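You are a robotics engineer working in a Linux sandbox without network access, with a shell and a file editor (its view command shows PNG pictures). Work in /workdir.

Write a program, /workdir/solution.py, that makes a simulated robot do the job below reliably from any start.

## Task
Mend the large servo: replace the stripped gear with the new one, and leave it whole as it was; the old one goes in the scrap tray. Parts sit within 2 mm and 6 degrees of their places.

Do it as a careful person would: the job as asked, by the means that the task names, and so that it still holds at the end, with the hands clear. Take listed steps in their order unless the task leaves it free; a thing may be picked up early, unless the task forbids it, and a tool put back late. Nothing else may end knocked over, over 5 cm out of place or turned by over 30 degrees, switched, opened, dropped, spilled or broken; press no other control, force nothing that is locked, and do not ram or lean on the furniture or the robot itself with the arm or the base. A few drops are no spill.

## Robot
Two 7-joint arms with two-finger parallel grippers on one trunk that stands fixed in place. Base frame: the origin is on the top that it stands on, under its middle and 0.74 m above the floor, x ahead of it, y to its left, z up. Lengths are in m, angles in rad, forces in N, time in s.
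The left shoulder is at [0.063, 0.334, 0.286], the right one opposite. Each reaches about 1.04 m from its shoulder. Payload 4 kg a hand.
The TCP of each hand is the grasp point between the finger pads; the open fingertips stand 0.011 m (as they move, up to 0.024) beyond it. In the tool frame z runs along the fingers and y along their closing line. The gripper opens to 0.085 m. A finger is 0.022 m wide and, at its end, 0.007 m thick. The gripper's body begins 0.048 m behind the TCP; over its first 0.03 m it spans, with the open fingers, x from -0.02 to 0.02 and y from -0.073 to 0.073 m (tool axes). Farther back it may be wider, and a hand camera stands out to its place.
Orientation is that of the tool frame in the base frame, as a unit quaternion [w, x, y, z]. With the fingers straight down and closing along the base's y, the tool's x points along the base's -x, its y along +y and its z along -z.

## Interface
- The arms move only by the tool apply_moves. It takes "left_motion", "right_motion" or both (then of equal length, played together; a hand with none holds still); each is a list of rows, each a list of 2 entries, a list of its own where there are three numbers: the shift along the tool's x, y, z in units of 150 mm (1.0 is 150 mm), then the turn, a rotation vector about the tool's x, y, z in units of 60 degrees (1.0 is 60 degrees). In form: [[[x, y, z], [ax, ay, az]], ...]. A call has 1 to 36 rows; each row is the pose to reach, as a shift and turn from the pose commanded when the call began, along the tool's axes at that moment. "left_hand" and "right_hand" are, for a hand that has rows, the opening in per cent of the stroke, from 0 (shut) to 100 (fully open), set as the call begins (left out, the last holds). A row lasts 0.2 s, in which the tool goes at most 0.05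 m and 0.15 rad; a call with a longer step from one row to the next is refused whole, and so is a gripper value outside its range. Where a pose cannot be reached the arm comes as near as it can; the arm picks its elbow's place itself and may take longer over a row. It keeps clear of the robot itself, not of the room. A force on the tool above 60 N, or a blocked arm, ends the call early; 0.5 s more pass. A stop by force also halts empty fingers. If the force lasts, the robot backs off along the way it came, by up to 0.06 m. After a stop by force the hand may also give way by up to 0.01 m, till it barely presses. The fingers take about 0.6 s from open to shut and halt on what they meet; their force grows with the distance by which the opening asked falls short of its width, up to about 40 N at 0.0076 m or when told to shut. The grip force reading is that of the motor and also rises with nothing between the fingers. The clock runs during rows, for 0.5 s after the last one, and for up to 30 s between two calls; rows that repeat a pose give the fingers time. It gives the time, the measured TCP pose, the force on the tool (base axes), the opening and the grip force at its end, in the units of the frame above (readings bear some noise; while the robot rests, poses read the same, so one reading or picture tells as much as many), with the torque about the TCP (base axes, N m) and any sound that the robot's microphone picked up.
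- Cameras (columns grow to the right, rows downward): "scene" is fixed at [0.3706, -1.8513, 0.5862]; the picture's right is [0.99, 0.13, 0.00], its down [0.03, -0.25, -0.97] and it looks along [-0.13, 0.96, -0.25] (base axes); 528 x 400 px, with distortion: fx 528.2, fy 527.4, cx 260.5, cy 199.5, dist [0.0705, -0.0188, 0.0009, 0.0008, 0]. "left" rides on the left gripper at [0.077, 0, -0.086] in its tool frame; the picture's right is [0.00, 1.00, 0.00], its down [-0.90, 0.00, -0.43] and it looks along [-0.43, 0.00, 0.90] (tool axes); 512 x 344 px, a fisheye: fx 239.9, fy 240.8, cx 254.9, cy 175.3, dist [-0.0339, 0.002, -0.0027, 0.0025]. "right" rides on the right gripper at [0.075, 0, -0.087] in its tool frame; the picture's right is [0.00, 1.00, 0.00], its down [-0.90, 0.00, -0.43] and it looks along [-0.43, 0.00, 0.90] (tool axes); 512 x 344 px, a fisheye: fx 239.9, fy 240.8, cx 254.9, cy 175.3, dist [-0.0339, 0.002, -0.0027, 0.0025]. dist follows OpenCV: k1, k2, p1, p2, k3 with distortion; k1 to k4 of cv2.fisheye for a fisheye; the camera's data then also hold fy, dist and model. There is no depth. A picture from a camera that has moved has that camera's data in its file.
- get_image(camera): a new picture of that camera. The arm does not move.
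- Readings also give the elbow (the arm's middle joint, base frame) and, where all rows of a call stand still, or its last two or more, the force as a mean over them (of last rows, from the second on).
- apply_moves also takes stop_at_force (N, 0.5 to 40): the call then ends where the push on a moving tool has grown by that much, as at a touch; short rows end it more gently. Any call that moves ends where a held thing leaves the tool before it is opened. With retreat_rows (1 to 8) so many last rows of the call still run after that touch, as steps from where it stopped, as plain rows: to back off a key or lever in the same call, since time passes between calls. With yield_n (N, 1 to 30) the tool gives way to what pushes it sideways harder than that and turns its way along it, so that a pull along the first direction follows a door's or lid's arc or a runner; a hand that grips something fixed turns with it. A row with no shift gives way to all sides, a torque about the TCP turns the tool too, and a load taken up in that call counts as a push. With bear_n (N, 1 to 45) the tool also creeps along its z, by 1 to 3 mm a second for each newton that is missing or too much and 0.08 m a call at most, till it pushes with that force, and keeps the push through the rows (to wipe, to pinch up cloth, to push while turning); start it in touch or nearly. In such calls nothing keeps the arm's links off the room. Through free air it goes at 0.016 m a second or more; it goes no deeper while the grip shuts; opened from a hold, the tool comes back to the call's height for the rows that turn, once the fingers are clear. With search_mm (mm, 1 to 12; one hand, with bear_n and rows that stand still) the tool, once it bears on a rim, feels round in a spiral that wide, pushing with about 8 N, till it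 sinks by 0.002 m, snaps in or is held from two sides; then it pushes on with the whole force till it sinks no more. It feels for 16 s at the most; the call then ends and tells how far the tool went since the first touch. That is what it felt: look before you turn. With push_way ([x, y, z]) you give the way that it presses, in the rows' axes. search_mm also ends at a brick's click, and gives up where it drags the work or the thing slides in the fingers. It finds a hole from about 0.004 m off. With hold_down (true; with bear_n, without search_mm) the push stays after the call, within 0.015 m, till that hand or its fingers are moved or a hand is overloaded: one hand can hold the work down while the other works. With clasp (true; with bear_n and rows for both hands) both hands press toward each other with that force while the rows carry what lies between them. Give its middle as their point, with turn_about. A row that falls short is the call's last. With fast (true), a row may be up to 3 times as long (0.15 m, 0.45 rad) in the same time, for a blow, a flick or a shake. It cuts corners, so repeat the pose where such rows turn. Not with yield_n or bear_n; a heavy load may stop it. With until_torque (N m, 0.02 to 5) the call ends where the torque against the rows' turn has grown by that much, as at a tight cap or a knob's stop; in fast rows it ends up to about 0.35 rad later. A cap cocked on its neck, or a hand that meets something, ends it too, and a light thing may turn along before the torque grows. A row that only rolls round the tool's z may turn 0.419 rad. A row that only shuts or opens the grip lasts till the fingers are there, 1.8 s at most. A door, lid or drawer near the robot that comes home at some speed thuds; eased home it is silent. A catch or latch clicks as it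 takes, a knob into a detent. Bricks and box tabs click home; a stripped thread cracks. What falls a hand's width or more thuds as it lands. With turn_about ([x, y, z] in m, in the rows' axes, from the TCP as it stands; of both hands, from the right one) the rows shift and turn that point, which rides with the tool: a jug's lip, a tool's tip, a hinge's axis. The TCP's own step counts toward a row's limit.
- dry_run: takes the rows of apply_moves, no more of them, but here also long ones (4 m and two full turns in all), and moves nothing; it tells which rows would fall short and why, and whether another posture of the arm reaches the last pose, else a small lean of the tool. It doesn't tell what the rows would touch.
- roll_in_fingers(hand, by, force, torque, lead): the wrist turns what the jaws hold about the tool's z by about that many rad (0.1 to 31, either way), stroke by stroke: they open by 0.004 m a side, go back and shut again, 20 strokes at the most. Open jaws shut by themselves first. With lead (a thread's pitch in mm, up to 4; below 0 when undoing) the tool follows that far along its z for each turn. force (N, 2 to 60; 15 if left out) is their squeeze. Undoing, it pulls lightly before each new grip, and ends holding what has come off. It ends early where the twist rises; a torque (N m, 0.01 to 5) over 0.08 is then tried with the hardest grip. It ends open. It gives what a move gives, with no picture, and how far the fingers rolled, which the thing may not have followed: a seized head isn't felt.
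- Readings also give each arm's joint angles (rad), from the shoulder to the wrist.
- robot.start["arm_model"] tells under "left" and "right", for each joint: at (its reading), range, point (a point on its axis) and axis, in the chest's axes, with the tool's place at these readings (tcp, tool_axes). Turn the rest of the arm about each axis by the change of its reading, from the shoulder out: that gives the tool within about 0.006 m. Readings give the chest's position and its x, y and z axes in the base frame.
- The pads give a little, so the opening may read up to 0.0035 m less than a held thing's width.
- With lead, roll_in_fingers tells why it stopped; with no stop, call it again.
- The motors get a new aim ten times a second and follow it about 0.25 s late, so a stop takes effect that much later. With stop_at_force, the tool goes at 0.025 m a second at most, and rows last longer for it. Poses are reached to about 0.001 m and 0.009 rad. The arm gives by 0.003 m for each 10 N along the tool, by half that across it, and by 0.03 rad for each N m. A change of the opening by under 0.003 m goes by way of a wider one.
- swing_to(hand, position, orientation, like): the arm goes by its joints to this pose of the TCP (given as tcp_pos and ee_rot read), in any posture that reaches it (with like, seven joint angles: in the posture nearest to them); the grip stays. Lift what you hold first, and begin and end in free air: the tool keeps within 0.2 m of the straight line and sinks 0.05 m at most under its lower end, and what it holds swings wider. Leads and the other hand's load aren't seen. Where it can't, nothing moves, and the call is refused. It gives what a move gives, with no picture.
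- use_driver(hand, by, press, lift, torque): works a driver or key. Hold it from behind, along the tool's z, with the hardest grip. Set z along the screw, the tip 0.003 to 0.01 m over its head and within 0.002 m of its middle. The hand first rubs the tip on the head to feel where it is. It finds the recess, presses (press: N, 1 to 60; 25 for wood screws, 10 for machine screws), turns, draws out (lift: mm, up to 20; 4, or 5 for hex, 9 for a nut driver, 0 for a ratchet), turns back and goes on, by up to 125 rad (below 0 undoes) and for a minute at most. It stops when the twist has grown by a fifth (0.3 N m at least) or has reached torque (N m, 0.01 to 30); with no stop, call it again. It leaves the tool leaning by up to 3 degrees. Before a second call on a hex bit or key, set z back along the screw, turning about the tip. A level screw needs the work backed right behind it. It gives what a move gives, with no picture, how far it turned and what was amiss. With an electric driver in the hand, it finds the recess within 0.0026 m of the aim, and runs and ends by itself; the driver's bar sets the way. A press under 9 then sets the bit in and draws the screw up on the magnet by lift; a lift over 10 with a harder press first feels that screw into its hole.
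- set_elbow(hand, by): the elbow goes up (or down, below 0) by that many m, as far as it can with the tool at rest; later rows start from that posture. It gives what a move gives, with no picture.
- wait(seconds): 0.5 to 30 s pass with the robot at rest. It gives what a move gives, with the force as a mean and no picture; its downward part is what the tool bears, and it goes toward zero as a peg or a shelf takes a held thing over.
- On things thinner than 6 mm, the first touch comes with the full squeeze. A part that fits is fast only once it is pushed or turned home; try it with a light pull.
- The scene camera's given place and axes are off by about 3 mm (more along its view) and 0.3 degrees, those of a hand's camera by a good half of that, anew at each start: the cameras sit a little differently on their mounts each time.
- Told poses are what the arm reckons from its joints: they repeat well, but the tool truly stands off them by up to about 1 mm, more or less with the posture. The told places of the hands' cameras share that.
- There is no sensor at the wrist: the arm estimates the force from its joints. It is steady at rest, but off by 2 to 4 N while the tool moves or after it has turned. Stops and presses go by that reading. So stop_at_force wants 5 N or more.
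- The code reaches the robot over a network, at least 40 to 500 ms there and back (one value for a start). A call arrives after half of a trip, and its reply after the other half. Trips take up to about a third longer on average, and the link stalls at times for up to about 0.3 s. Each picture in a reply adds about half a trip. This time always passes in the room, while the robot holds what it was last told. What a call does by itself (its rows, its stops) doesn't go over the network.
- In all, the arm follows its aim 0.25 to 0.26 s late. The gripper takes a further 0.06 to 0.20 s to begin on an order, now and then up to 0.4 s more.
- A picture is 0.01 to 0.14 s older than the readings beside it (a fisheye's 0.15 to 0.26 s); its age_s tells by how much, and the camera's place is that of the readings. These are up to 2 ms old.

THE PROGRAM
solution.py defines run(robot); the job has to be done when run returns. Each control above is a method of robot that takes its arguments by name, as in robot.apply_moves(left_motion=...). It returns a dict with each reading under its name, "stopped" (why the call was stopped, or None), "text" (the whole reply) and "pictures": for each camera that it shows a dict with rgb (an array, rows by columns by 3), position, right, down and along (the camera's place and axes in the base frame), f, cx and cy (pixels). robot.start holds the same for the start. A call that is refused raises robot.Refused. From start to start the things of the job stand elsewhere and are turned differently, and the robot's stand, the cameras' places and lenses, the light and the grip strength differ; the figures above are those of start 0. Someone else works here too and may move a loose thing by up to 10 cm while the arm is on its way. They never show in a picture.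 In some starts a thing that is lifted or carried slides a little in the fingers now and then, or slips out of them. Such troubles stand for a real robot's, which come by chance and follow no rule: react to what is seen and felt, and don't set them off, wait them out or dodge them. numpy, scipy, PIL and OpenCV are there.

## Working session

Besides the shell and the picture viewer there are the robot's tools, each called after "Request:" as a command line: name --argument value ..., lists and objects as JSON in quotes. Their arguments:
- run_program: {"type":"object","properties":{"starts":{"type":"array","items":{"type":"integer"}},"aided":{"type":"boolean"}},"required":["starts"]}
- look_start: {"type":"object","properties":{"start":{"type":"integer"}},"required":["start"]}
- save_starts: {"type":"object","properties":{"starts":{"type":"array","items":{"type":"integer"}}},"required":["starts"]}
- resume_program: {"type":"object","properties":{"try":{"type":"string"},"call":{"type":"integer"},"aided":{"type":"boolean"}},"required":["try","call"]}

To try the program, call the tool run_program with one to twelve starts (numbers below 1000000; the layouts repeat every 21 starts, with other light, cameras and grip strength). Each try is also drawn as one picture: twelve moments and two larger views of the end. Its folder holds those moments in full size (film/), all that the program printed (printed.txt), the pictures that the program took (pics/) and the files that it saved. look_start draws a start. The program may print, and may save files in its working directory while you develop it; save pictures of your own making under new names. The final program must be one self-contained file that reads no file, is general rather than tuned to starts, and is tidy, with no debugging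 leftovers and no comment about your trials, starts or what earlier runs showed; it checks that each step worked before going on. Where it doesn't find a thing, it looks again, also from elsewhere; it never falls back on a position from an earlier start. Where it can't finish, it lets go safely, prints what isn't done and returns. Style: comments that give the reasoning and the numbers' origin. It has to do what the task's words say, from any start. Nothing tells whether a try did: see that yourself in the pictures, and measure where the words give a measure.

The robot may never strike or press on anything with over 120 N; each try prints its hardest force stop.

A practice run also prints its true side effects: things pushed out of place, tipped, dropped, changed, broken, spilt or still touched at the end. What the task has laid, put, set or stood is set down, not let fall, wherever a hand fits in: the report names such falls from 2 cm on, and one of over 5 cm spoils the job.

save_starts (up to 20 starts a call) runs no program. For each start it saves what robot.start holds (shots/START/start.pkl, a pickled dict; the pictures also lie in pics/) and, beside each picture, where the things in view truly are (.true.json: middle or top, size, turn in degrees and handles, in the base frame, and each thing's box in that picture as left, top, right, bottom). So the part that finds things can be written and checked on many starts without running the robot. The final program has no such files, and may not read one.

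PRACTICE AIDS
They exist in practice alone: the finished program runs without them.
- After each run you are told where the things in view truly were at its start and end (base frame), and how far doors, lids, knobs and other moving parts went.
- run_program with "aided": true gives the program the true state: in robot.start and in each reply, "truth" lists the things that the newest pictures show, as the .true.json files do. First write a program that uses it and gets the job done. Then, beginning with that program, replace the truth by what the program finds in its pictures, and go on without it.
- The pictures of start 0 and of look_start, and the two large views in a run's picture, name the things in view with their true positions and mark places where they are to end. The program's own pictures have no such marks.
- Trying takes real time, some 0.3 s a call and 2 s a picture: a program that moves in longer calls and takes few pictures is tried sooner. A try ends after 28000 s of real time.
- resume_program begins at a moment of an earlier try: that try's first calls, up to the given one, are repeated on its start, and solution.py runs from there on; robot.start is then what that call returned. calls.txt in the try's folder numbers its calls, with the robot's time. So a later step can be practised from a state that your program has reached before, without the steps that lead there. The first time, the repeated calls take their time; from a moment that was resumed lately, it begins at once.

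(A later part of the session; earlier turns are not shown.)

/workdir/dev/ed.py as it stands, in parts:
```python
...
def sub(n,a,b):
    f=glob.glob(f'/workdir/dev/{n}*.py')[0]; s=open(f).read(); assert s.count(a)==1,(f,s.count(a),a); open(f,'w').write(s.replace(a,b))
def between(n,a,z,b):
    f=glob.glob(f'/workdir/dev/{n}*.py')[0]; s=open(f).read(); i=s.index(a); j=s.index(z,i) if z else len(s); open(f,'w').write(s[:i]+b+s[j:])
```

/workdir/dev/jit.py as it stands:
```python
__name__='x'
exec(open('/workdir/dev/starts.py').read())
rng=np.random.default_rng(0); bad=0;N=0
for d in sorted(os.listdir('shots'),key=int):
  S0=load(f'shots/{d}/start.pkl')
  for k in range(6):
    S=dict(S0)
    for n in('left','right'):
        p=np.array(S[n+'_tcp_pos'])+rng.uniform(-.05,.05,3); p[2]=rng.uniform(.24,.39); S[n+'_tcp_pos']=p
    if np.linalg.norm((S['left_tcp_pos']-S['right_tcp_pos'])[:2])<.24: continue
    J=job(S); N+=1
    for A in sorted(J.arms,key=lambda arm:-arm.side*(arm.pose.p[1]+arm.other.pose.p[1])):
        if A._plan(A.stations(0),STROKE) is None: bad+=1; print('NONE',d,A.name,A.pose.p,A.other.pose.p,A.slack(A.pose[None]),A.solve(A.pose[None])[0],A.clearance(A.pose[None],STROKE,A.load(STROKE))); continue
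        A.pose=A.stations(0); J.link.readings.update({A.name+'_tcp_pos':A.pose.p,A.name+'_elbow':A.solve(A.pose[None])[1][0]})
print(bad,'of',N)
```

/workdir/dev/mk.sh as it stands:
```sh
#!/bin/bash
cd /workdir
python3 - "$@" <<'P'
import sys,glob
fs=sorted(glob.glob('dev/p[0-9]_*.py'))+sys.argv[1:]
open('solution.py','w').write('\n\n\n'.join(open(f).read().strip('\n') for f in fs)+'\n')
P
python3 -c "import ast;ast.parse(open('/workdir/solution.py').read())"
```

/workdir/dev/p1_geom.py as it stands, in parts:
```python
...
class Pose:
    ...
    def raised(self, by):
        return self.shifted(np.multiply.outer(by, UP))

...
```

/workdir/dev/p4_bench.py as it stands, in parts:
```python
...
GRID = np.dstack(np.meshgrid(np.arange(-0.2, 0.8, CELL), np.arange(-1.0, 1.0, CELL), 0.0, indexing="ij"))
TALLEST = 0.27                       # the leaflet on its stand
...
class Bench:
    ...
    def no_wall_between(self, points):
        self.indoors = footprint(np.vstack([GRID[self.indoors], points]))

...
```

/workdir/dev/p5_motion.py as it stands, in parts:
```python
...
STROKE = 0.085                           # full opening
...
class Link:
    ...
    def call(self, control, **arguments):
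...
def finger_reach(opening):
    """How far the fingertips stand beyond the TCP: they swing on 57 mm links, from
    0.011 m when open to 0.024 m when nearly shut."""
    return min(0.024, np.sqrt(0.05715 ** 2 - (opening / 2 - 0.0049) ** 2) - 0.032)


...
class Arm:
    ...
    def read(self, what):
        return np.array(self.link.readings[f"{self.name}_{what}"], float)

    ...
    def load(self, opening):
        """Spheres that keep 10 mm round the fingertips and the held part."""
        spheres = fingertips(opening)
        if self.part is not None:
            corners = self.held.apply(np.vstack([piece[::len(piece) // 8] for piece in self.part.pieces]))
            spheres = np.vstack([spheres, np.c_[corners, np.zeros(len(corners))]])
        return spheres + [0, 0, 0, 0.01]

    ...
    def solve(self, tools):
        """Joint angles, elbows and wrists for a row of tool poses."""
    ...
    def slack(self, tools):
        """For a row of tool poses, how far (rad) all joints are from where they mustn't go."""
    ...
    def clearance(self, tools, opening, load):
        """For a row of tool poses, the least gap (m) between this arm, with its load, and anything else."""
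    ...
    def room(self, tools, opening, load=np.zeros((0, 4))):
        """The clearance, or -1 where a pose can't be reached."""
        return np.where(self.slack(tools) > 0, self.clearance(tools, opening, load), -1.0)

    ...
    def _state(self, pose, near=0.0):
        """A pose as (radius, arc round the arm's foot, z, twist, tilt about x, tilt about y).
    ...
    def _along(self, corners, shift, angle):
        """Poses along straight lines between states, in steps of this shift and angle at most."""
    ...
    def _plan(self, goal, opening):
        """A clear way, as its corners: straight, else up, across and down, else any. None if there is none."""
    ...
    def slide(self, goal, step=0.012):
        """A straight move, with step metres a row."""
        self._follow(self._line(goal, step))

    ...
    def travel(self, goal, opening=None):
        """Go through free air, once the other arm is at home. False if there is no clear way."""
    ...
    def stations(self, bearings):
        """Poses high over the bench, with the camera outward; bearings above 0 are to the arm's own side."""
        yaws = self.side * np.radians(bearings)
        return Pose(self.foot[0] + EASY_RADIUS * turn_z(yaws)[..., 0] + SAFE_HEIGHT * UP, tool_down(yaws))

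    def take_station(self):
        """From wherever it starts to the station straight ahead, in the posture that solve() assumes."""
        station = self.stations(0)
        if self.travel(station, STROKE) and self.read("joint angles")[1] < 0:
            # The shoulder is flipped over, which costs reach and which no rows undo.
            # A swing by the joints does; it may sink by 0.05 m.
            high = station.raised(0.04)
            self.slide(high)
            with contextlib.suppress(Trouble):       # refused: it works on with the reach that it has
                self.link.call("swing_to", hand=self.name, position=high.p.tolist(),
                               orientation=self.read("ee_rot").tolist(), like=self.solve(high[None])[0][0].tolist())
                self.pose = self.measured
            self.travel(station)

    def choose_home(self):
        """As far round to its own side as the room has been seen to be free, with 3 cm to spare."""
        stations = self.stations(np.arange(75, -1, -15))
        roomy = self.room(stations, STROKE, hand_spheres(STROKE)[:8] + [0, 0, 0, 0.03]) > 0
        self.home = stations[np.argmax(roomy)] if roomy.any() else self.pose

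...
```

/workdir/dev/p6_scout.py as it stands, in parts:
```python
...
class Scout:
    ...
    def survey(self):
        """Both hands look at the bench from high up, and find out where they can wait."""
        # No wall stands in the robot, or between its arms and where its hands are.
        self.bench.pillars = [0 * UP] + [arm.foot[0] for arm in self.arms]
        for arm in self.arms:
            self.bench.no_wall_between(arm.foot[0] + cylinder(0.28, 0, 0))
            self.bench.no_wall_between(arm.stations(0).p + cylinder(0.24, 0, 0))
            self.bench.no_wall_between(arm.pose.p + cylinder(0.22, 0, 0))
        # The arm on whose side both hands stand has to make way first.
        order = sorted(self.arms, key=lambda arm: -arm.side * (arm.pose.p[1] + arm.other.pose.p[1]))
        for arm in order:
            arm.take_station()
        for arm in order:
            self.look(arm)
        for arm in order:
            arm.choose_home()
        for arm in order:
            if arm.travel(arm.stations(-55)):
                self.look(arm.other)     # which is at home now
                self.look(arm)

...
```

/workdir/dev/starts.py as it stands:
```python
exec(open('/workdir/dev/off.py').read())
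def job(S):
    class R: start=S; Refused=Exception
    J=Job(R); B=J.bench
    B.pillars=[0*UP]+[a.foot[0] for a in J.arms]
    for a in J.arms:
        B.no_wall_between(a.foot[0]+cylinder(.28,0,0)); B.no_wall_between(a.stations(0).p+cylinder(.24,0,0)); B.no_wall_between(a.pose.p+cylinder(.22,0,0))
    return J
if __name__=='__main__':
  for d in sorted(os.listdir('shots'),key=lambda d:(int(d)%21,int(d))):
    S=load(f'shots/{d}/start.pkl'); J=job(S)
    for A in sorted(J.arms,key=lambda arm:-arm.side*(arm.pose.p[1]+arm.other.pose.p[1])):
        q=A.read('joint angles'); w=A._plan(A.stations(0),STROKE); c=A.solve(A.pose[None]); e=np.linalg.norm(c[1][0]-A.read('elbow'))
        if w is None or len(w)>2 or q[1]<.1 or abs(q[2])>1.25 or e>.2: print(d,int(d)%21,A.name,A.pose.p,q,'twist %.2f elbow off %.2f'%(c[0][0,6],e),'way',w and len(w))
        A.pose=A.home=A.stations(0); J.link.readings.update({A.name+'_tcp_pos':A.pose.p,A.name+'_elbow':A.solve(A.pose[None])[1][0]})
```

```bash
cd /workdir && cat > dev/jit2.py <<'E'
__name__='x'
exec(open('/workdir/dev/starts.py').read())
rng=np.random.default_rng(0); bad=0;N=0
zs=[]
for d in sorted(os.listdir('shots'),key=int):
  S0=load(f'shots/{d}/start.pkl')
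  zs+= [S0['left_tcp_pos'][2],S0['right_tcp_pos'][2]]
  for k in range(6):
    S=dict(S0)
    for n in('left','right'):
        p=np.array(S[n+'_tcp_pos'])+rng.uniform(-.05,.05,3); p[2]=rng.uniform(.24,.39); S[n+'_tcp_pos']=p
    if np.linalg.norm((S['left_tcp_pos']-S['right_tcp_pos'])[:2])<.24: continue
    if int(d) not in (0,6,4200,4202,4206,4223,4244): continue
    J=job(S); N+=1
    for A in sorted(J.arms,key=lambda arm:-arm.side*(arm.pose.p[1]+arm.other.pose.p[1])):
        if A._plan(A.stations(0),STROKE) is None:
            print('NONE',d,A.name,A.pose.p,A.other.pose.p,S0[A.name+'_tcp_pos'],S0[A.name+'_joint angles'])
            a,b=A._state(A.pose,-A.side*A.read('joint angles')[6]),A._state(A.stations(0))
            z=max(a[2],b[2]); way=[a,np.r_[a[:2],z,a[3:]],np.r_[b[:2],z,b[3:]],b]
            T=A._along(way,.012,.12)
            np.set_printoptions(precision=3,linewidth=200)
            print(' sl',A.slack(T)); print(' cl',A.clearance(T,STROKE,A.load(STROKE)))
            continue
        A.pose=A.stations(0); J.link.readings.update({A.name+'_tcp_pos':A.pose.p,A.name+'_elbow':A.solve(A.pose[None])[1][0]})
print(np.sort(zs))
E
python3 dev/jit2.py
```

```text
NONE 0 left [ 0.55 -0.08  0.24] [ 0.42 -0.33  0.32] [0.5404, -0.0592, 0.2925] [0.681, 0.81, 0.005, 0.677, -0.003, 1.653, 2.464]
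 sl [ 0.308  0.281  0.235  0.183  0.122  0.049 -0.046  0.058  0.123  0.158  0.188  0.214  0.238  0.26   0.281  0.3    0.318  0.335  0.351  0.366  0.38   0.394  0.407  0.42   0.432  0.443  0.454  0.442
  0.426  0.409  0.393  0.378  0.362  0.346  0.331  0.315  0.3    0.285  0.269  0.254  0.239  0.224  0.209  0.194  0.179  0.164  0.149  0.134  0.119  0.104  0.089]
 cl [-0.037 -0.026 -0.015 -0.004  0.007  0.018  0.029  0.029  0.029  0.029  0.029  0.029  0.029  0.029  0.029  0.029  0.029  0.029  0.029  0.029  0.029  0.029  0.029  0.029  0.029  0.029 -8.651  0.029
 -8.651 -8.651 -8.651 -8.651  0.029  0.029  0.029  0.029  0.029  0.029  0.029  0.029  0.029  0.029  0.029  0.029  0.029  0.029  0.029  0.029  0.029  0.029  0.029]
NONE 6 left [ 0.463 -0.101  0.251] [ 0.42 -0.33  0.32] [0.456, -0.0601, 0.3782] [0.778, 0.628, 0.005, 0.745, -0.003, 1.768, 2.367]
 sl [0.431 0.431 0.398 0.362 0.325 0.286 0.301 0.316 0.329 0.343 0.355 0.368 0.379 0.39  0.401 0.411 0.421 0.431 0.44  0.449 0.451 0.437 0.424 0.411 0.398 0.385 0.372 0.359 0.347 0.334 0.322 0.309 0.297
 0.284 0.272 0.26  0.247 0.235 0.223 0.211 0.198 0.186 0.174 0.162 0.15  0.138 0.126 0.114 0.101 0.089]
 cl [-0.028 -0.017 -0.006  0.006  0.017  0.029  0.029  0.029  0.029  0.029  0.029  0.029  0.029  0.029  0.029  0.029  0.029  0.029  0.029  0.029  0.029  0.029  0.029 -8.651 -8.651 -8.651 -8.651 -8.651
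 -8.651 -8.651 -8.651 -8.651  0.029  0.029  0.029  0.029  0.029  0.029  0.029  0.029  0.029  0.029  0.029  0.029  0.029  0.029  0.029  0.029  0.029  0.029]
NONE 6 left [ 0.462 -0.062  0.253] [ 0.42 -0.33  0.32] [0.456, -0.0601, 0.3782] [0.778, 0.628, 0.005, 0.745, -0.003, 1.768, 2.367]
 sl [0.385 0.385 0.385 0.385 0.385 0.361 0.372 0.383 0.394 0.404 0.414 0.423 0.433 0.442 0.45  0.45  0.437 0.424 0.412 0.399 0.386 0.374 0.362 0.349 0.337 0.325 0.313 0.301 0.289 0.277 0.265 0.253 0.242
 0.23  0.218 0.206 0.195 0.183 0.171 0.159 0.148 0.136 0.124 0.113 0.101 0.089]
 cl [-0.027 -0.016 -0.005  0.007  0.018  0.029  0.029  0.029  0.029  0.029  0.029  0.029  0.029  0.029  0.029  0.029  0.029  0.029  0.029  0.029  0.029  0.029  0.029  0.029  0.029 -8.651  0.029  0.029
  0.029  0.029  0.029  0.029  0.029  0.029  0.029  0.029  0.029  0.029  0.029  0.029  0.029  0.029  0.029  0.029  0.029  0.029]
NONE 4200 left [ 0.52  -0.101  0.265] [ 0.42 -0.33  0.32] [0.5373, -0.0858, 0.2791] [0.719, 0.862, 0.016, 0.618, -0.01, 1.662, 2.431]
 sl [0.306 0.266 0.224 0.179 0.13  0.162 0.189 0.214 0.237 0.258 0.277 0.295 0.312 0.328 0.344 0.358 0.372 0.385 0.398 0.41  0.421 0.432 0.443 0.453 0.447 0.431 0.416 0.401 0.386 0.372 0.357 0.342 0.328
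 0.314 0.299 0.285 0.271 0.257 0.243 0.229 0.215 0.201 0.187 0.173 0.159 0.145 0.131 0.117 0.103 0.09 ]
 cl [-0.016 -0.004  0.007  0.018  0.029  0.029  0.029  0.029  0.029  0.029  0.029  0.029  0.029  0.029  0.029  0.029  0.029  0.029  0.029  0.029  0.029 -8.651 -8.651 -8.651 -8.651 -8.651 -8.651 -8.651
 -8.651 -8.651 -8.651 -8.651 -8.651  0.029  0.029  0.029  0.029  0.029  0.029  0.029  0.029  0.029  0.029  0.029  0.029  0.029  0.029  0.029  0.029  0.029]
NONE 4202 left [0.135 0.62  0.287] [0.322 0.059 0.372] [0.1712, 0.6621, 0.3337] [-0.958, 0.096, 0.328, 1.676, -0.031, 1.375, -1.85]
 sl [-0.037 -0.045 -0.052 -0.048 -0.045 -0.041 -0.038 -0.034 -0.031 -0.027 -0.023 -0.02  -0.016 -0.013 -0.009 -0.006 -0.002  0.001  0.005  0.008  0.012  0.016  0.019  0.023  0.026  0.03   0.033  0.037
  0.04   0.044  0.047  0.051  0.054  0.058  0.061  0.065  0.068  0.072  0.075  0.079  0.082  0.086  0.089]
 cl [ 0.007  0.018  0.029  0.029  0.029  0.029  0.029  0.029  0.029  0.029  0.029 -8.651 -8.651 -8.651 -8.651 -8.701 -8.701 -8.701 -8.701 -8.701 -8.701 -8.701 -8.701 -8.701 -8.634 -8.602 -8.602 -8.602
 -8.602 -8.602 -8.602 -8.602 -8.602 -8.602 -8.602 -8.602 -8.602 -8.602  0.029  0.029  0.029  0.029  0.029]
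NONE 4202 left [0.126 0.634 0.263] [0.334 0.044 0.241] [0.1712, 0.6621, 0.3337] [-0.958, 0.096, 0.328, 1.676, -0.031, 1.375, -1.85]
 sl [ 0.012  0.001 -0.008 -0.017 -0.024 -0.021 -0.019 -0.016 -0.013 -0.01  -0.007 -0.005 -0.002  0.001  0.004  0.007  0.009  0.012  0.015  0.018  0.02   0.023  0.026  0.029  0.031  0.034  0.037  0.04
  0.043  0.045  0.048  0.051  0.054  0.056  0.059  0.062  0.065  0.067  0.07   0.073  0.076  0.078  0.081  0.084  0.087  0.089]
 cl [-0.017 -0.005  0.006  0.017  0.029  0.029  0.029  0.029  0.029  0.029  0.029  0.029 -8.651 -8.651 -8.651 -8.701 -8.701 -8.701 -8.701 -8.701 -8.701 -8.701 -8.701 -8.701 -8.701 -8.701 -8.701 -8.701
 -8.634 -8.602 -8.602 -8.602 -8.602 -8.602 -8.602 -8.602 -8.602 -8.602 -8.602 -8.602 -8.602  0.029  0.029  0.029  0.029  0.029]
NONE 4202 left [0.124 0.711 0.246] [0.385 0.062 0.35 ] [0.1712, 0.6621, 0.3337] [-0.958, 0.096, 0.328, 1.676, -0.031, 1.375, -1.85]
 sl [0.199 0.189 0.18  0.171 0.164 0.157 0.151 0.15  0.148 0.147 0.146 0.144 0.143 0.142 0.14  0.139 0.138 0.136 0.135 0.134 0.132 0.131 0.129 0.128 0.127 0.125 0.124 0.123 0.121 0.12  0.119 0.117 0.116
 0.115 0.113 0.112 0.111 0.109 0.108 0.107 0.105 0.104 0.103 0.101 0.1   0.099 0.097 0.096 0.095 0.093 0.092 0.091 0.089]
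 cl [-0.034 -0.024 -0.013 -0.003  0.008  0.018  0.029  0.029  0.029  0.029  0.029  0.029  0.029  0.029 -8.651 -8.651 -8.701 -8.701 -8.701 -8.701 -8.701 -8.701 -8.701 -8.701 -8.701 -8.701 -8.701 -8.701
 -8.701 -8.701 -8.701 -8.701 -8.701 -8.701 -8.701 -8.651 -8.602 -8.602 -8.602 -8.602 -8.602 -8.602 -8.602 -8.602 -8.602 -8.602 -8.602 -8.602  0.029  0.029  0.029  0.029  0.029]
NONE 4206 right [ 0.325 -0.464  0.248] [0.477 0.012 0.298] [0.3699, -0.4797, 0.3495] [0.033, 0.072, 0.534, 1.655, -0.038, 1.422, -2.635]
 sl [-0.007 -0.018 -0.028 -0.038 -0.046 -0.054 -0.06  -0.055 -0.049 -0.044 -0.038 -0.032 -0.027 -0.021 -0.016 -0.01  -0.005  0.001  0.007  0.012  0.018  0.023  0.029  0.034  0.04   0.045  0.051  0.056
  0.062  0.067  0.073  0.078  0.084  0.089]
 cl [-0.033 -0.023 -0.012 -0.002  0.008  0.019  0.029  0.029  0.029  0.029  0.029  0.029  0.029  0.029  0.029  0.029  0.029  0.029  0.029  0.029  0.029  0.029  0.029  0.029  0.029  0.029  0.029  0.029
  0.029  0.029  0.029  0.029  0.029  0.029]
NONE 4223 left [0.186 0.64  0.253] [ 0.382 -0.016  0.354] [0.1687, 0.6627, 0.3539] [-0.853, 0.087, 0.452, 1.623, -0.038, 1.44, -1.833]
 sl [0.074 0.063 0.053 0.044 0.037 0.03  0.031 0.033 0.035 0.036 0.038 0.04  0.041 0.043 0.045 0.046 0.048 0.049 0.051 0.053 0.054 0.056 0.058 0.059 0.061 0.063 0.064 0.066 0.068 0.069 0.071 0.073 0.074
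 0.076 0.078 0.079 0.081 0.083 0.084 0.086 0.087 0.089]
 cl [-0.027 -0.015 -0.004  0.007  0.018  0.029  0.029  0.029  0.029  0.029  0.029  0.029  0.029  0.029  0.029 -8.651 -8.651 -8.651 -8.651 -8.651 -8.651 -8.651 -8.651 -8.651 -8.602 -8.602 -8.602 -8.602
 -8.602 -8.602 -8.602 -8.602 -8.602 -8.602 -8.602 -8.602 -8.602  0.029  0.029  0.029  0.029  0.029]
NONE 4244 left [0.124 0.647 0.312] [0.377 0.077 0.245] [0.1671, 0.6627, 0.3246] [-0.869, 0.098, 0.442, 1.707, -0.044, 1.346, -1.824]
 sl [0.002 0.004 0.006 0.009 0.011 0.013 0.015 0.017 0.019 0.022 0.024 0.026 0.028 0.03  0.032 0.034 0.037 0.039 0.041 0.043 0.045 0.047 0.049 0.052 0.054 0.056 0.058 0.06  0.062 0.064 0.066 0.069 0.071
 0.073 0.075 0.077 0.079 0.081 0.083 0.085 0.088 0.09 ]
 cl [ 0.029  0.029  0.029  0.029  0.029  0.029  0.029 -8.651 -8.651 -8.651 -8.701 -8.701 -8.701 -8.701 -8.701 -8.701 -8.701 -8.701 -8.701 -8.701 -8.701 -8.701 -8.701 -8.701 -8.651 -8.634 -8.602 -8.602
 -8.602 -8.602 -8.602 -8.602 -8.602 -8.602 -8.602 -8.602 -8.602  0.029  0.029  0.029  0.029  0.029]
[0.248 0.269 0.27  0.27  0.272 0.272 0.272 0.272 0.272 0.273 0.273 0.276 0.276 0.276 0.277 0.277 0.279 0.279 0.28  0.281 0.281 0.282 0.282 0.282 0.283 0.284 0.286 0.287 0.287 0.288 0.291 0.292 0.292
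 0.293 0.293 0.297 0.299 0.299 0.299 0.299 0.301 0.304 0.304 0.304 0.304 0.305 0.305 0.306 0.307 0.31  0.311 0.312 0.313 0.314 0.315 0.317 0.317 0.317 0.318 0.319 0.321 0.323 0.325 0.325 0.328 0.328
 0.329 0.332 0.333 0.334 0.335 0.336 0.338 0.338 0.339 0.34  0.341 0.343 0.344 0.345 0.346 0.346 0.348 0.349 0.35  0.351 0.351 0.352 0.352 0.354 0.354 0.355 0.356 0.357 0.358 0.358 0.359 0.36  0.361
 0.362 0.363 0.364 0.364 0.366 0.366 0.367 0.368 0.369 0.37  0.37  0.37  0.37  0.372 0.372 0.372 0.372 0.374 0.375 0.375 0.375 0.376 0.377 0.377 0.378 0.378 0.378 0.378 0.378 0.378 0.378]
```

```bash
cd /workdir && cat dev/ed.py && python3 - <<'E'
exec(open('dev/ed.py').read())
between('p5','    def take_station(self):','    def choose_home(self):','''    def take_station(self):
        """From wherever it starts to the station straight ahead, in the posture that solve() assumes.
        False if there is no clear way."""
        station = self.stations(0)
        if not self.travel(station, STROKE):
            return False
        if self.read("joint angles")[1] < 0:
            # The shoulder is flipped over, which costs reach and which no rows undo.
            # A swing by the joints does; it may sink by 0.05 m.
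            high = station.raised(0.04)
            self.slide(high)
            with contextlib.suppress(Trouble):       # refused: it works on with the reach that it has
                self.link.call("swing_to", hand=self.name, position=high.p.tolist(),
                               orientation=self.read("ee_rot").tolist(), like=self.solve(high[None])[0][0].tolist())
                self.pose = self.measured
            self.travel(station)
        return True

''')
sub('p6','''            arm.take_station()
''','''            if not arm.take_station():
                # The swing needs more room. Walls run square to a fixed robot, so the whole rectangle is free.
                free = GRID[self.bench.indoors]
                self.bench.no_wall_between(np.array(list(itertools.product(*zip(free.min(0), free.max(0))))))
                arm.take_station()
''')
E
sed -n '/def take_station/,/def go_home/p' dev/p5_motion.py; bash dev/mk.sh; cat dev/off.py; python3 dev/jit.py; python3 dev/starts.py
```

```text
import glob
def sub(n,a,b):
    f=glob.glob(f'/workdir/dev/{n}*.py')[0]; s=open(f).read(); assert s.count(a)==1,(f,s.count(a),a); open(f,'w').write(s.replace(a,b))
def between(n,a,z,b):
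    f=glob.glob(f'/workdir/dev/{n}*.py')[0]; s=open(f).read(); i=s.index(a); j=s.index(z,i) if z else len(s); open(f,'w').write(s[:i]+b+s[j:])
    def take_station(self):
        """From wherever it starts to the station straight ahead, in the posture that solve() assumes.
        False if there is no clear way."""
        station = self.stations(0)
        if not self.travel(station, STROKE):
            return False
        if self.read("joint angles")[1] < 0:
            # The shoulder is flipped over, which costs reach and which no rows undo.
            # A swing by the joints does; it may sink by 0.05 m.
            high = station.raised(0.04)
            self.slide(high)
            with contextlib.suppress(Trouble):       # refused: it works on with the reach that it has
                self.link.call("swing_to", hand=self.name, position=high.p.tolist(),
                               orientation=self.read("ee_rot").tolist(), like=self.solve(high[None])[0][0].tolist())
                self.pose = self.measured
            self.travel(station)
        return True

    def choose_home(self):
        """As far round to its own side as the room has been seen to be free, with 3 cm to spare."""
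        stations = self.stations(np.arange(75, -1, -15))
        roomy = self.room(stations, STROKE, hand_spheres(STROKE)[:8] + [0, 0, 0, 0.03]) > 0
        self.home = stations[np.argmax(roomy)] if roomy.any() else self.pose

    def go_home(self):
import sys,glob,pickle,os
sys.path.insert(0,'/workdir/dev')
from cam import load,save,ticks
for f in sorted(glob.glob('/workdir/dev/p[0-9]_*.py')): exec(compile(open(f).read(),f,'exec'))
np.set_printoptions(precision=2,suppress=True,linewidth=200)
BARE=np.array([(x,y,0) for x in np.arange(.0,.33,.02) for y in np.arange(-.45,.65,.02)])
def mkview(P,mount=None):
    v=View(P,Pose(P['tcp'],P['R']),P['w'],P.get('mount',np.zeros(3)) if mount is None else mount,P.get('bare',BARE),TRUNK+[((.06,s*.33,0),(.06,s*.33,.286),.05) for s in (1,-1)]); v.T={t['name']:t for t in P.get('truth') or []}; return v
def tpose(t,th): return Pose([t['centre'][0],t['centre'][1],t['foot_top_z'][0]],turn_z(np.radians(t['yaw'])))
def crop(v,c,things=(),half=50,sc=4,img=None):
    o=np.round(v.project(np.array(c))).astype(int)-half
    im=v.picture['rgb'] if img is None else np.repeat((img*255).astype(np.uint8)[...,None],3,2)
    im=(im*(.6+.4*v.seen[...,None])+(1-v.seen[...,None])*[0,0,50]).astype(np.uint8)
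    im=cv2.warpAffine(im,np.array([[sc,0,-(o[0]-.5)*sc-.5],[0,sc,-(o[1]-.5)*sc-.5]]),(int(2*half*sc),int(2*half*sc)),flags=cv2.INTER_CUBIC)
    for th,pose in things:
        for p in v.outline(th,pose)[1]: cv2.circle(im,tuple(np.round((p-o+.5)*sc-.5).astype(int).tolist()),1,(255,0,255),-1)
    return im
NONE 0 left [ 0.55 -0.08  0.24] [ 0.42 -0.33  0.32] [0.31] [[0.7  0.9  0.   0.66 0.   1.58 2.45]] [-0.05]
NONE 6 left [ 0.46 -0.1   0.25] [ 0.42 -0.33  0.32] [0.43] [[0.82 0.72 0.   0.98 0.   1.44 2.32]] [-0.04]
NONE 6 left [ 0.46 -0.06  0.25] [ 0.42 -0.33  0.32] [0.38] [[0.77 0.64 0.   1.12 0.   1.38 2.37]] [-0.04]
NONE 4200 left [ 0.52 -0.1   0.26] [ 0.42 -0.33  0.32] [0.34] [[ 0.75  0.85  0.    0.69 -0.    1.6   2.39]] [-0.03]
NONE 4202 left [0.14 0.62 0.29] [0.32 0.06 0.37] [-0.03] [[-1.32  0.01  0.    1.92  0.    1.21 -1.82]] [-0.]
NONE 4202 left [0.13 0.63 0.26] [0.33 0.04 0.24] [0.02] [[-1.36  0.06  0.    1.95  0.    1.13 -1.79]] [-0.03]
NONE 4202 left [0.12 0.71 0.25] [0.38 0.06 0.35] [0.21] [[-1.4   0.25  0.    1.78  0.    1.12 -1.74]] [-0.04]
NONE 4206 right [ 0.32 -0.46  0.25] [0.48 0.01 0.3 ] [0.01] [[-0.47  0.05  0.    2.02 -0.    1.08 -2.67]] [-0.04]
NONE 4223 left [0.19 0.64 0.25] [ 0.38 -0.02  0.35] [0.09] [[-1.18  0.13  0.    1.91  0.    1.11 -1.96]] [-0.04]
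NONE 4244 left [0.12 0.65 0.31] [0.38 0.08 0.25] [0.01] [[-1.37  0.05  0.    1.8   0.    1.3  -1.77]] [0.02]
10 of 387
0 0 right [ 0.41 -0.47  0.27] [ 0.17  0.24  0.71  1.76 -0.16  1.2  -2.56] twist -2.75 elbow off 0.05 way 4
4200 0 left [ 0.54 -0.09  0.28] [ 0.72  0.86  0.02  0.62 -0.01  1.66  2.43] twist 2.43 elbow off 0.01 way 3
22 1 left [0.41 0.35 0.37] [-1.03  0.63 -1.76  1.52  0.62  1.72  2.48] twist -3.08 elbow off 0.24 way 2
4201 1 left [0.47 0.49 0.28] [ 0.2   0.4   0.84  1.57 -0.3   1.3  -2.47] twist -2.77 elbow off 0.09 way 4
4264 1 right [ 0.46 -0.06  0.28] [ 0.42  0.45 -0.28  1.38  0.12  1.33  2.44] twist 2.54 elbow off 0.04 way 4
2 2 left [0.21 0.78 0.29] [-1.06  0.41  0.3   1.4  -0.12  1.35 -1.77] twist -1.88 elbow off 0.03 way 4
2 2 right [0.37 0.06 0.29] [ 0.91  0.47  0.02  1.31 -0.01  1.36  2.26] twist 2.25 elbow off 0.00 way 4
4202 2 left [0.17 0.66 0.33] [-0.96  0.1   0.33  1.68 -0.03  1.38 -1.85] twist -1.89 elbow off 0.01 way 4
4223 2 left [0.17 0.66 0.35] [-0.85  0.09  0.45  1.62 -0.04  1.44 -1.83] twist -1.89 elbow off 0.01 way 4
4244 2 left [0.17 0.66 0.32] [-0.87  0.1   0.44  1.71 -0.04  1.35 -1.82] twist -1.88 elbow off 0.01 way 5
4244 2 right [0.37 0.06 0.25] [ 0.9   0.49  0.02  1.4  -0.01  1.25  2.26] twist 2.25 elbow off 0.00 way 4
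3 3 left [0.47 0.27 0.27] [-0.41  0.39 -0.77  1.63  0.28  1.24  2.73] twist 3.00 elbow off 0.09 way 4
4203 3 right [ 0.45 -0.09  0.28] [ 0.2   0.44 -0.53  1.46  0.22  1.3   2.4 ] twist 2.59 elbow off 0.07 way 4
4 4 right [ 0.4  -0.22  0.36] [-0.64  0.34 -1.31  1.52  0.33  1.52  2.47] twist 2.83 elbow off 0.12 way 2
4204 4 right [ 0.4  -0.23  0.35] [-0.68  0.33 -1.32  1.57  0.32  1.49  2.49] twist 2.84 elbow off 0.12 way 2
5 5 right [ 0.43 -0.17  0.27] [-0.16  0.35 -0.78  1.66  0.26  1.24  2.47] twist 2.73 elbow off 0.08 way 4
4205 5 right [ 0.47 -0.28  0.28] [-0.69  0.59 -1.32  1.61  0.58  1.4   2.44] twist 3.02 elbow off 0.19 way 2
4206 6 right [ 0.37 -0.48  0.35] [ 0.03  0.07  0.53  1.66 -0.04  1.42 -2.63] twist -2.69 elbow off 0.01 way 2
7 7 left [0.51 0.34 0.28] [ 0.66  0.52  1.1   1.53 -0.46  1.38 -2.67] twist -3.12 elbow off 0.13 way 4
4207 7 left [0.47 0.27 0.31] [-0.65  0.56 -1.31  1.51  0.55  1.48  2.48] twist 3.00 elbow off 0.17 way 2
4228 7 left [0.44 0.32 0.29] [-0.87  0.65 -1.53  1.67  0.65  1.47  2.41] twist 3.10 elbow off 0.22 way 2
4249 7 left [0.44 0.31 0.27] [-0.85  0.64 -1.48  1.7   0.65  1.41  2.42] twist 3.10 elbow off 0.22 way 4
4249 7 right [ 0.44 -0.12  0.28] [ 0.08  0.41 -0.62  1.53  0.24  1.28  2.41] twist 2.64 elbow off 0.07 way 4
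4270 7 left [0.46 0.28 0.35] [-0.68  0.49 -1.28  1.45  0.47  1.55  2.56] twist 3.02 elbow off 0.15 way 2
8 8 right [ 0.45 -0.1   0.28] [ 0.15  0.41 -0.55  1.49  0.22  1.31  2.42] twist 2.62 elbow off 0.07 way 4
4208 8 left [0.47 0.28 0.28] [ 2.36 -0.73  1.56  1.65  0.74  1.52  2.29] twist 3.01 elbow off 0.24 way 2
4208 8 right [ 0.42 -0.18  0.28] [-0.22  0.33 -0.81  1.66  0.25  1.26  2.49] twist 2.75 elbow off 0.08 way 4
4210 10 left [0.46 0.29 0.32] [-0.72  0.54 -1.34  1.53  0.52  1.48  2.52] twist 3.04 elbow off 0.17 way 2
4210 10 right [ 0.44 -0.15  0.27] [-0.01  0.37 -0.64  1.6   0.23  1.25  2.46] twist 2.69 elbow off 0.07 way 4
11 11 left [0.54 0.41 0.28] [ 0.2   0.47  0.58  1.4  -0.26  1.35 -2.75] twist -2.98 elbow off 0.06 way 4
4211 11 left [0.39 0.25 0.37] [ 2.19 -0.5   1.35  1.62  0.49  1.63  2.3 ] twist 2.89 elbow off 0.19 way 2
2112 12 left [0.4  0.37 0.31] [ 1.89 -0.61  1.37  1.79  0.6   1.5   2.54] twist -3.02 elbow off 0.23 way 2
4212 12 left [0.47 0.48 0.28] [ 0.32  0.45  1.    1.58 -0.38  1.33 -2.41] twist -2.80 elbow off 0.11 way 4
4233 12 left [0.48 0.58 0.28] [-0.16  0.48  0.62  1.38 -0.28  1.36 -2.35] twist -2.60 elbow off 0.07 way 4
4214 14 left [0.34 0.16 0.37] [ 0.2   0.06 -0.37  1.59  0.02  1.49  2.57] twist 2.59 elbow off 0.01 way 2
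16 16 right [ 0.43 -0.17  0.27] [-0.16  0.36 -0.78  1.65  0.27  1.24  2.46] twist 2.72 elbow off 0.08 way 4
4238 17 left [0.43 0.33 0.3 ] [-0.94  0.55 -1.48  1.66  0.55  1.45  2.55] twist 3.14 elbow off 0.19 way 2
4238 17 right [ 0.45 -0.07  0.27] [ 0.34  0.45 -0.38  1.43  0.17  1.3   2.41] twist 2.55 elbow off 0.05 way 4
4218 18 left [0.34 0.17 0.37] [ 0.37  0.02 -0.15  1.65  0.    1.48  2.62] twist 2.62 elbow off 0.01 way 2
19 19 left [0.5  0.43 0.27] [ 0.48  0.57  1.18  1.52 -0.53  1.41 -2.42] twist -2.92 elbow off 0.15 way 4
4219 19 left [0.44 0.32 0.27] [-0.86  0.49 -1.29  1.72  0.49  1.31  2.6 ] twist 3.12 elbow off 0.16 way 2
4240 19 left [0.36 0.29 0.37] [-1.03  0.59 -1.92  1.67  0.55  1.68  2.25] twist 3.00 elbow off 0.24 way 2
4240 19 right [ 0.38 -0.04  0.27] [ 0.65  0.33 -0.14  1.57  0.05  1.24  2.35] twist 2.39 elbow off 0.02 way 4
4282 19 left [0.42 0.34 0.29] [-1.01  0.55 -1.51  1.72  0.56  1.41  2.56] twist -3.10 elbow off 0.20 way 2
```

```bash
cd /workdir && cat > dev/jit.py <<'E'
__name__='x'
exec(open('/workdir/dev/starts.py').read())
rng=np.random.default_rng(int(sys.argv[1])); bad=0;N=0;wide=0
for d in sorted(os.listdir('shots'),key=int):
  S0=load(f'shots/{d}/start.pkl')
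  for k in range(6):
    S=dict(S0)
    for n in('left','right'):
        p=np.array(S[n+'_tcp_pos'])+rng.uniform(-.05,.05,3); p[2]=rng.uniform(.24,.39); S[n+'_tcp_pos']=p
    if np.linalg.norm((S['left_tcp_pos']-S['right_tcp_pos'])[:2])<.24: continue
    J=job(S); N+=1
    for A in sorted(J.arms,key=lambda arm:-arm.side*(arm.pose.p[1]+arm.other.pose.p[1])):
        if A._plan(A.stations(0),STROKE) is None:
            free=GRID[J.bench.indoors]; wide+=1
            J.bench.no_wall_between(np.array(list(itertools.product(*zip(free.min(0), free.max(0))))))
            if A._plan(A.stations(0),STROKE) is None:
                bad+=1; print('NONE',d,A.name,A.pose.p,A.other.pose.p,'r %.2f'%A._state(A.pose)[0],A.slack(A.pose[None]),A.solve(A.pose[None])[0],A.clearance(A.pose[None],STROKE,A.load(STROKE))); continue
        A.pose=A.stations(0); J.link.readings.update({A.name+'_tcp_pos':A.pose.p,A.name+'_elbow':A.solve(A.pose[None])[1][0]})
print(bad,'of',N,'widened',wide)
E
nproc; for s in 0 1 2 3; do python3 dev/jit.py $s & done; wait
```

```text
2
NONE 0 left [ 0.55 -0.08  0.24] [ 0.42 -0.33  0.32] r 0.64 [0.31] [[0.7  0.9  0.   0.66 0.   1.58 2.45]] [-0.05]
NONE 4202 left [0.13 0.63 0.26] [0.33 0.04 0.24] r 0.31 [0.02] [[-1.36  0.06  0.    1.95  0.    1.13 -1.79]] [-0.03]
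NONE 4206 right [ 0.32 -0.46  0.25] [0.48 0.01 0.3 ] r 0.30 [0.01] [[-0.47  0.05  0.    2.02 -0.    1.08 -2.67]] [-0.04]
3 of 387 widened 10
NONE 0 left [ 0.59 -0.04  0.27] [ 0.42 -0.33  0.32] r 0.64 [0.23] [[0.61 0.91 0.   0.56 0.   1.68 2.53]] [-0.02]
NONE 42 left [ 0.43 -0.07  0.24] [ 0.42 -0.33  0.32] r 0.55 [0.44] [[0.82 0.61 0.   1.21 0.   1.32 2.32]] [-0.05]
NONE 4200 left [ 0.55 -0.1   0.26] [ 0.42 -0.33  0.32] r 0.65 [0.2] [[ 0.71  0.94  0.    0.5  -0.    1.69  2.43]] [-0.03]
NONE 4218 left [0.33 0.17 0.25] [ 0.43 -0.14  0.29] r 0.31 [0.03] [[0.53 0.07 0.   1.98 0.   1.09 2.61]] [-0.04]
4 of 388 widened 8
NONE 6 left [ 0.43 -0.1   0.24] [ 0.42 -0.33  0.32] r 0.56 [0.47] [[0.86 0.65 0.   1.14 0.   1.35 2.28]] [-0.05]
NONE 4200 left [ 0.54 -0.13  0.26] [ 0.42 -0.33  0.32] r 0.67 [0.02] [[ 0.77  1.03  0.    0.32 -0.    1.79  2.37]] [-0.03]
NONE 4215 left [ 0.46 -0.1   0.25] [ 0.42 -0.33  0.32] r 0.59 [0.44] [[0.82 0.72 0.   0.97 0.   1.45 2.32]] [-0.04]
NONE 4218 left [0.32 0.17 0.26] [ 0.43 -0.15  0.3 ] r 0.31 [0.01] [[0.54 0.05 0.   1.97 0.   1.12 2.6 ]] [-0.03]
4 of 386 widened 10
NONE 4206 right [ 0.33 -0.49  0.26] [ 0.49 -0.02  0.39] r 0.31 [0.03] [[-0.53  0.07  0.    1.95 -0.    1.12 -2.61]] [-0.03]
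NONE 4209 right [ 0.32 -0.15  0.24] [0.42 0.33 0.32] r 0.31 [0.05] [[ 0.61  0.09  0.    1.98 -0.    1.07  2.53]] [-0.05]
NONE 4215 left [ 0.42 -0.06  0.24] [ 0.42 -0.33  0.32] r 0.53 [0.44] [[0.83 0.57 0.   1.29 0.   1.29 2.32]] [-0.05]
NONE 4215 left [ 0.45 -0.09  0.26] [ 0.42 -0.33  0.32] r 0.57 [0.44] [[0.82 0.67 0.   1.05 0.   1.42 2.32]] [-0.03]
NONE 4218 left [0.29 0.15 0.25] [ 0.4  -0.06  0.25] r 0.29 [-0.01] [[0.67 0.03 0.   2.04 0.   1.08 2.48]] [-0.04]
NONE 4223 left [0.12 0.63 0.24] [0.37 0.03 0.33] r 0.30 [0.03] [[-1.37  0.07  0.    2.01  0.    1.05 -1.77]] [-0.05]
6 of 388 widened 8
```

```bash
cd /workdir && python3 - <<'E'
exec(open('dev/ed.py').read())
sub('p5','''        station = self.stations(0)
        if not self.travel(station, STROKE):
''','''        station, too_low = self.stations(0), TALLEST + finger_reach(STROKE) + 0.015 - self.pose.p[2]
        if too_low > 0.001:
            self.slide(self.pose.raised(too_low))
        if not self.travel(station, STROKE):
''')
s=open('dev/jit.py').read()
s=s.replace("""        if A._plan(A.stations(0),STROKE) is None:
            free""","""        A.pose=A.pose.raised(max(0,TALLEST + finger_reach(STROKE) + 0.015 - A.pose.p[2]))
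        if A._plan(A.stations(0),STROKE) is None:
            free""")
open('dev/jit.py','w').write(s)
E
for s in 0 1 2 3; do python3 dev/jit.py $s & done; wait
```

```text
0 of 388 widened 0
0 of 388 widened 2
0 of 386 widened 3
0 of 387 widened 3
```

```bash
cd /workdir && bash dev/mk.sh && awk 'length>120' solution.py | wc -l && (timeout 560 python3 dev/fake.py 0 2 6 12 13 2>&1 | tail -20); bash dev/mk.sh; grep -c x_debug solution.py; tail -8 solution.py
```

```text
0
0(0) OK 320s cpu 19 pics 38 carries 9 Done 
2(2) OK 278s cpu 14 pics 34 carries 8 Done 
6(6) OK 283s cpu 13 pics 32 carries 8 Done 
12(12) OK 307s cpu 17 pics 39 carries 9 Done 
13(13) OK 261s cpu 10 pics 33 carries 8 Done 
0


def run(robot):
    undone = Job(robot).mend()
    for line in undone:
        print(f"Not done: {line}.")
    if not undone:
        print("The servo is mended, and the stripped gear lies in the scrap tray.")
```

Request:
run_program --starts '[2112,4208,4211,4244]'

```text
start 2112: the program ran to its end; ended at 398 s after 216 calls; force stops 0; side effects: none; picture: runs/030_start2112/film.png
truly, at the start (base frame, m): new gear middle [0.056, 0.134, 0.014], turned 162.0 degrees; gear cover middle [0.127, 0.08, 0.062], turned -90.0 degrees; drive wheel middle [0.127, 0.064, 0.086], turned -90.0 degrees; scrap top [0.144, -0.131, 0.004], turned -71.0 degrees; leaflet middle [0.366, 0.165, 0.133], turned -82.0 degrees; trackball ball middle [0.261, -0.119, 0.025], turned 173.0 degrees; small dish middle [0.261, -0.119, 0.011], turned -91.0 degrees; small dish middle [0.177, 0.47, 0.011], turned -90.0 degrees; puzzle piece middle [0.167, 0.568, 0.009], turned 179.0 degrees; scrap tray middle [0.144, -0.131, 0.012], turned -71.0 degrees
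truly, at the end (base frame, m): gear cover middle [0.127, 0.08, 0.062], turned -91.0 degrees; drive wheel middle [0.127, 0.064, 0.086], turned -90.0 degrees; stripped gear middle [0.144, -0.131, 0.012], turned -121.0 degrees; scrap top [0.144, -0.131, 0.004], turned -71.0 degrees; position card middle [0.416, -0.385, 0.124], turned -90.0 degrees; puzzle piece middle [0.167, 0.665, 0.009], turned -88.0 degrees; puzzle piece middle [0.167, 0.568, 0.009], turned 179.0 degrees; puzzle piece middle [0.027, 0.665, 0.009], turned -93.0 degrees; puzzle piece middle [0.027, 0.568, 0.009], turned -1.0 degrees; small dish middle [0.177, 0.47, 0.011], turned -90.0 degrees; puzzle piece middle [0.027, 0.471, 0.009], turned -177.0 degrees
The servo is mended, and the stripped gear lies in the scrap tray.

start 4208: the program ran to its end; ended at 325 s after 209 calls; force stops 0; side effects: none; picture: runs/030_start4208/film.png
truly, at the start (base frame, m): new gear middle [0.204, 0.071, 0.008], turned -47.0 degrees; gear cover middle [0.127, 0.03, 0.062], turned -90.0 degrees; drive wheel middle [0.127, 0.014, 0.086], turned -90.0 degrees; scrap top [0.11, -0.124, 0.004], turned -65.0 degrees; leaflet middle [0.446, 0.055, 0.133], turned -92.0 degrees; trackball ball middle [0.281, -0.053, 0.025], turned 150.0 degrees; position card middle [0.416, -0.435, 0.124], turned -90.0 degrees; small dish middle [0.281, -0.053, 0.011], turned -113.0 degrees; scrap tray middle [0.11, -0.124, 0.012], turned -65.0 degrees; small dish middle [0.177, 0.42, 0.011], turned -90.0 degrees; gear holder middle [0.13, 0.189, 0.011], turned -104.0 degrees
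truly, at the end (base frame, m): new gear middle [0.127, 0.033, 0.06], turned -137.0 degrees; gear cover middle [0.127, 0.03, 0.062], turned -90.0 degrees; drive wheel middle [0.127, 0.015, 0.086], turned -90.0 degrees; stripped gear middle [0.11, -0.125, 0.012], turned -90.0 degrees; scrap top [0.11, -0.124, 0.004], turned -65.0 degrees; position card middle [0.416, -0.435, 0.124], turned -90.0 degrees; puzzle piece middle [0.167, 0.615, 0.009], turned -88.0 degrees; puzzle piece middle [0.027, 0.615, 0.009], turned -93.0 degrees; puzzle piece middle [0.167, 0.518, 0.009], turned 179.0 degrees; puzzle piece middle [0.027, 0.518, 0.009], turned -1.0 degrees; small dish middle [0.177, 0.42, 0.011], turned -90.0 degrees; puzzle piece middle [0.027, 0.421, 0.009], turned -177.0 degrees
Trying again: the gear cover is no longer where it was.
The servo is mended, and the stripped gear lies in the scrap tray.

start 4211: the program ran to its end; ended at 402 s after 209 calls; force stops 0; side effects: none; picture: runs/030_start4211/film.png
truly, at the start (base frame, m): new gear middle [0.124, 0.007, 0.011], turned 0.0 degrees; gear cover middle [0.177, 0.03, 0.062], turned -90.0 degrees; drive wheel middle [0.177, 0.014, 0.086], turned -90.0 degrees; scrap top [0.274, 0.076, 0.004], turned -76.0 degrees; leaflet middle [0.449, 0.009, 0.133], turned -89.0 degrees; trackball ball middle [0.24, -0.15, 0.025], turned -177.0 degrees; small dish middle [0.24, -0.15, 0.011], turned -80.0 degrees; position card middle [0.466, -0.435, 0.124], turned -90.0 degrees; scrap tray middle [0.274, 0.076, 0.012], turned -76.0 degrees; small dish middle [0.227, 0.42, 0.011], turned -90.0 degrees
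truly, at the end (base frame, m): gear cover middle [0.177, 0.03, 0.062], turned -91.0 degrees; drive wheel middle [0.177, 0.014, 0.086], turned -90.0 degrees; stripped gear middle [0.274, 0.076, 0.012], turned -90.0 degrees; scrap top [0.274, 0.076, 0.004], turned -76.0 degrees; position card middle [0.466, -0.435, 0.124], turned -90.0 degrees; puzzle piece middle [0.217, 0.615, 0.009], turned -88.0 degrees; puzzle piece middle [0.077, 0.615, 0.009], turned -93.0 degrees; puzzle piece middle [0.217, 0.518, 0.009], turned 179.0 degrees; puzzle piece middle [0.077, 0.518, 0.009], turned -1.0 degrees; puzzle piece middle [0.077, 0.421, 0.009], turned -177.0 degrees; small dish middle [0.227, 0.42, 0.011], turned -90.0 degrees
The servo is mended, and the stripped gear lies in the scrap tray.

start 4244: the program ran to its end; ended at 325 s after 193 calls; force stops 0; side effects: none; picture: runs/030_start4244/film.png
truly, at the start (base frame, m): new gear middle [0.266, 0.554, 0.008], turned -84.0 degrees; gear cover middle [0.173, 0.52, 0.062], turned 90.0 degrees; drive wheel middle [0.173, 0.536, 0.086], turned 90.0 degrees; scrap top [0.093, 0.598, 0.004], turned 62.0 degrees; puzzle piece middle [0.273, 0.032, 0.009], turned 179.0 degrees; puzzle piece middle [0.273, 0.129, 0.009], turned 3.0 degrees; puzzle piece middle [0.273, -0.065, 0.009], turned 87.0 degrees; trackball ball middle [0.099, 0.749, 0.025], turned 16.0 degrees; scrap tray middle [0.093, 0.598, 0.012], turned 62.0 degrees; small dish middle [0.099, 0.749, 0.011], turned 113.0 degrees; puzzle piece middle [0.133, 0.032, 0.009], turned -1.0 degrees; small dish middle [0.123, 0.13, 0.011], turned 90.0 degrees; puzzle piece middle [0.133, -0.065, 0.009], turned 92.0 degrees; gear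 holder middle [0.22, 0.323, 0.011], turned 117.0 degrees; leaflet middle [-0.119, 0.442, 0.133], turned 84.0 degrees
truly, at the end (base frame, m): gear cover middle [0.173, 0.52, 0.062], turned 90.0 degrees; drive wheel middle [0.173, 0.536, 0.086], turned 90.0 degrees; stripped gear middle [0.093, 0.599, 0.012], turned 120.0 degrees; scrap top [0.093, 0.598, 0.004], turned 62.0 degrees; trackball ball middle [0.099, 0.749, 0.025], turned 16.0 degrees; small dish middle [0.099, 0.749, 0.011], turned 113.0 degrees; scrap tray middle [0.093, 0.598, 0.012], turned 62.0 degrees; leaflet middle [-0.119, 0.442, 0.133], turned 84.0 degrees; puzzle piece middle [0.273, -0.065, 0.009], turned 87.0 degrees
The servo is mended, and the stripped gear lies in the scrap tray.
```

```bash
cd /workdir && for s in 2112 4208 4211 4244; do echo == $s; grep -n -i "swing" runs/030_start$s/calls.txt | cut -c1-260; done; head -14 runs/030_start2112/calls.txt | cut -c1-220; cat dev/train.py
```

```text
== 2112
5:5 16.4 s swing_to
== 4208
6:6 17.1 s swing_to
== 4211
4:4 15.3 s swing_to
== 4244
1 2.9 s apply_moves
2 4.2 s set_elbow
3 8.0 s apply_moves
4 9.5 s apply_moves
5 16.4 s swing_to
6 17.9 s apply_moves
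7 20.9 s apply_moves
8 24.6 s apply_moves
9 24.8 s get_image
10 25.2 s get_image
11 27.6 s apply_moves
12 30.5 s apply_moves
13 31.6 s apply_moves
14 31.9 s get_image
"""train.py out.png run... : the open servo in the picture taken before the cover is picked up again"""
import sys,glob,json,numpy as np
from PIL import Image, ImageDraw
SERVO={}
def proj(c,p):
    v=np.array([c['right'],c['down'],c['along']])@(np.array(p)-c['position']); a=np.hypot(*v[:2]); t=np.arctan2(a,v[2])
    s=t*np.polyval(np.r_[c['dist'][::-1],1],t*t)/a
    return c['cx']+c['f']*v[0]*s, c['cy']+c['fy']*v[1]*s, np.linalg.norm(v)
def servo(n):
    for f in glob.glob(f'shots/{n%21}/**/*.true.json',recursive=True):
        d=json.load(open(f)); d=d if isinstance(d,list) else d.get('things',d.get('truth'))
        for t in d:
            if t['name']=='gear cover': return t.get('centre') or t.get('middle')
runs=sys.argv[2:]; W=Image.new('RGB',(7*210,((len(runs)+6)//7)*420))
for i,r in enumerate(runs):
    n=int(r.split('start')[1]); p=servo(n); fs=sorted(glob.glob(r+'/pics/*.png'))
    far=[f for f in fs]
    # the last three are the final check; before them the wheel, the cover, the output gear
    for j,f in enumerate((fs[-6],fs[-5])):
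        c=json.load(open(f[:-3]+'json')); u,v,d=proj(c,p); h=240*.05/d
        im=Image.open(f).crop((int(u-h),int(v-h),int(u+h),int(v+h))).resize((210,210),Image.LANCZOS)
        ImageDraw.Draw(im).text((3,3),f'{n} {f[-13:-4]}',fill='yellow'); W.paste(im,((i%7)*210,(i//7)*420+j*210))
W.save(sys.argv[1])
```

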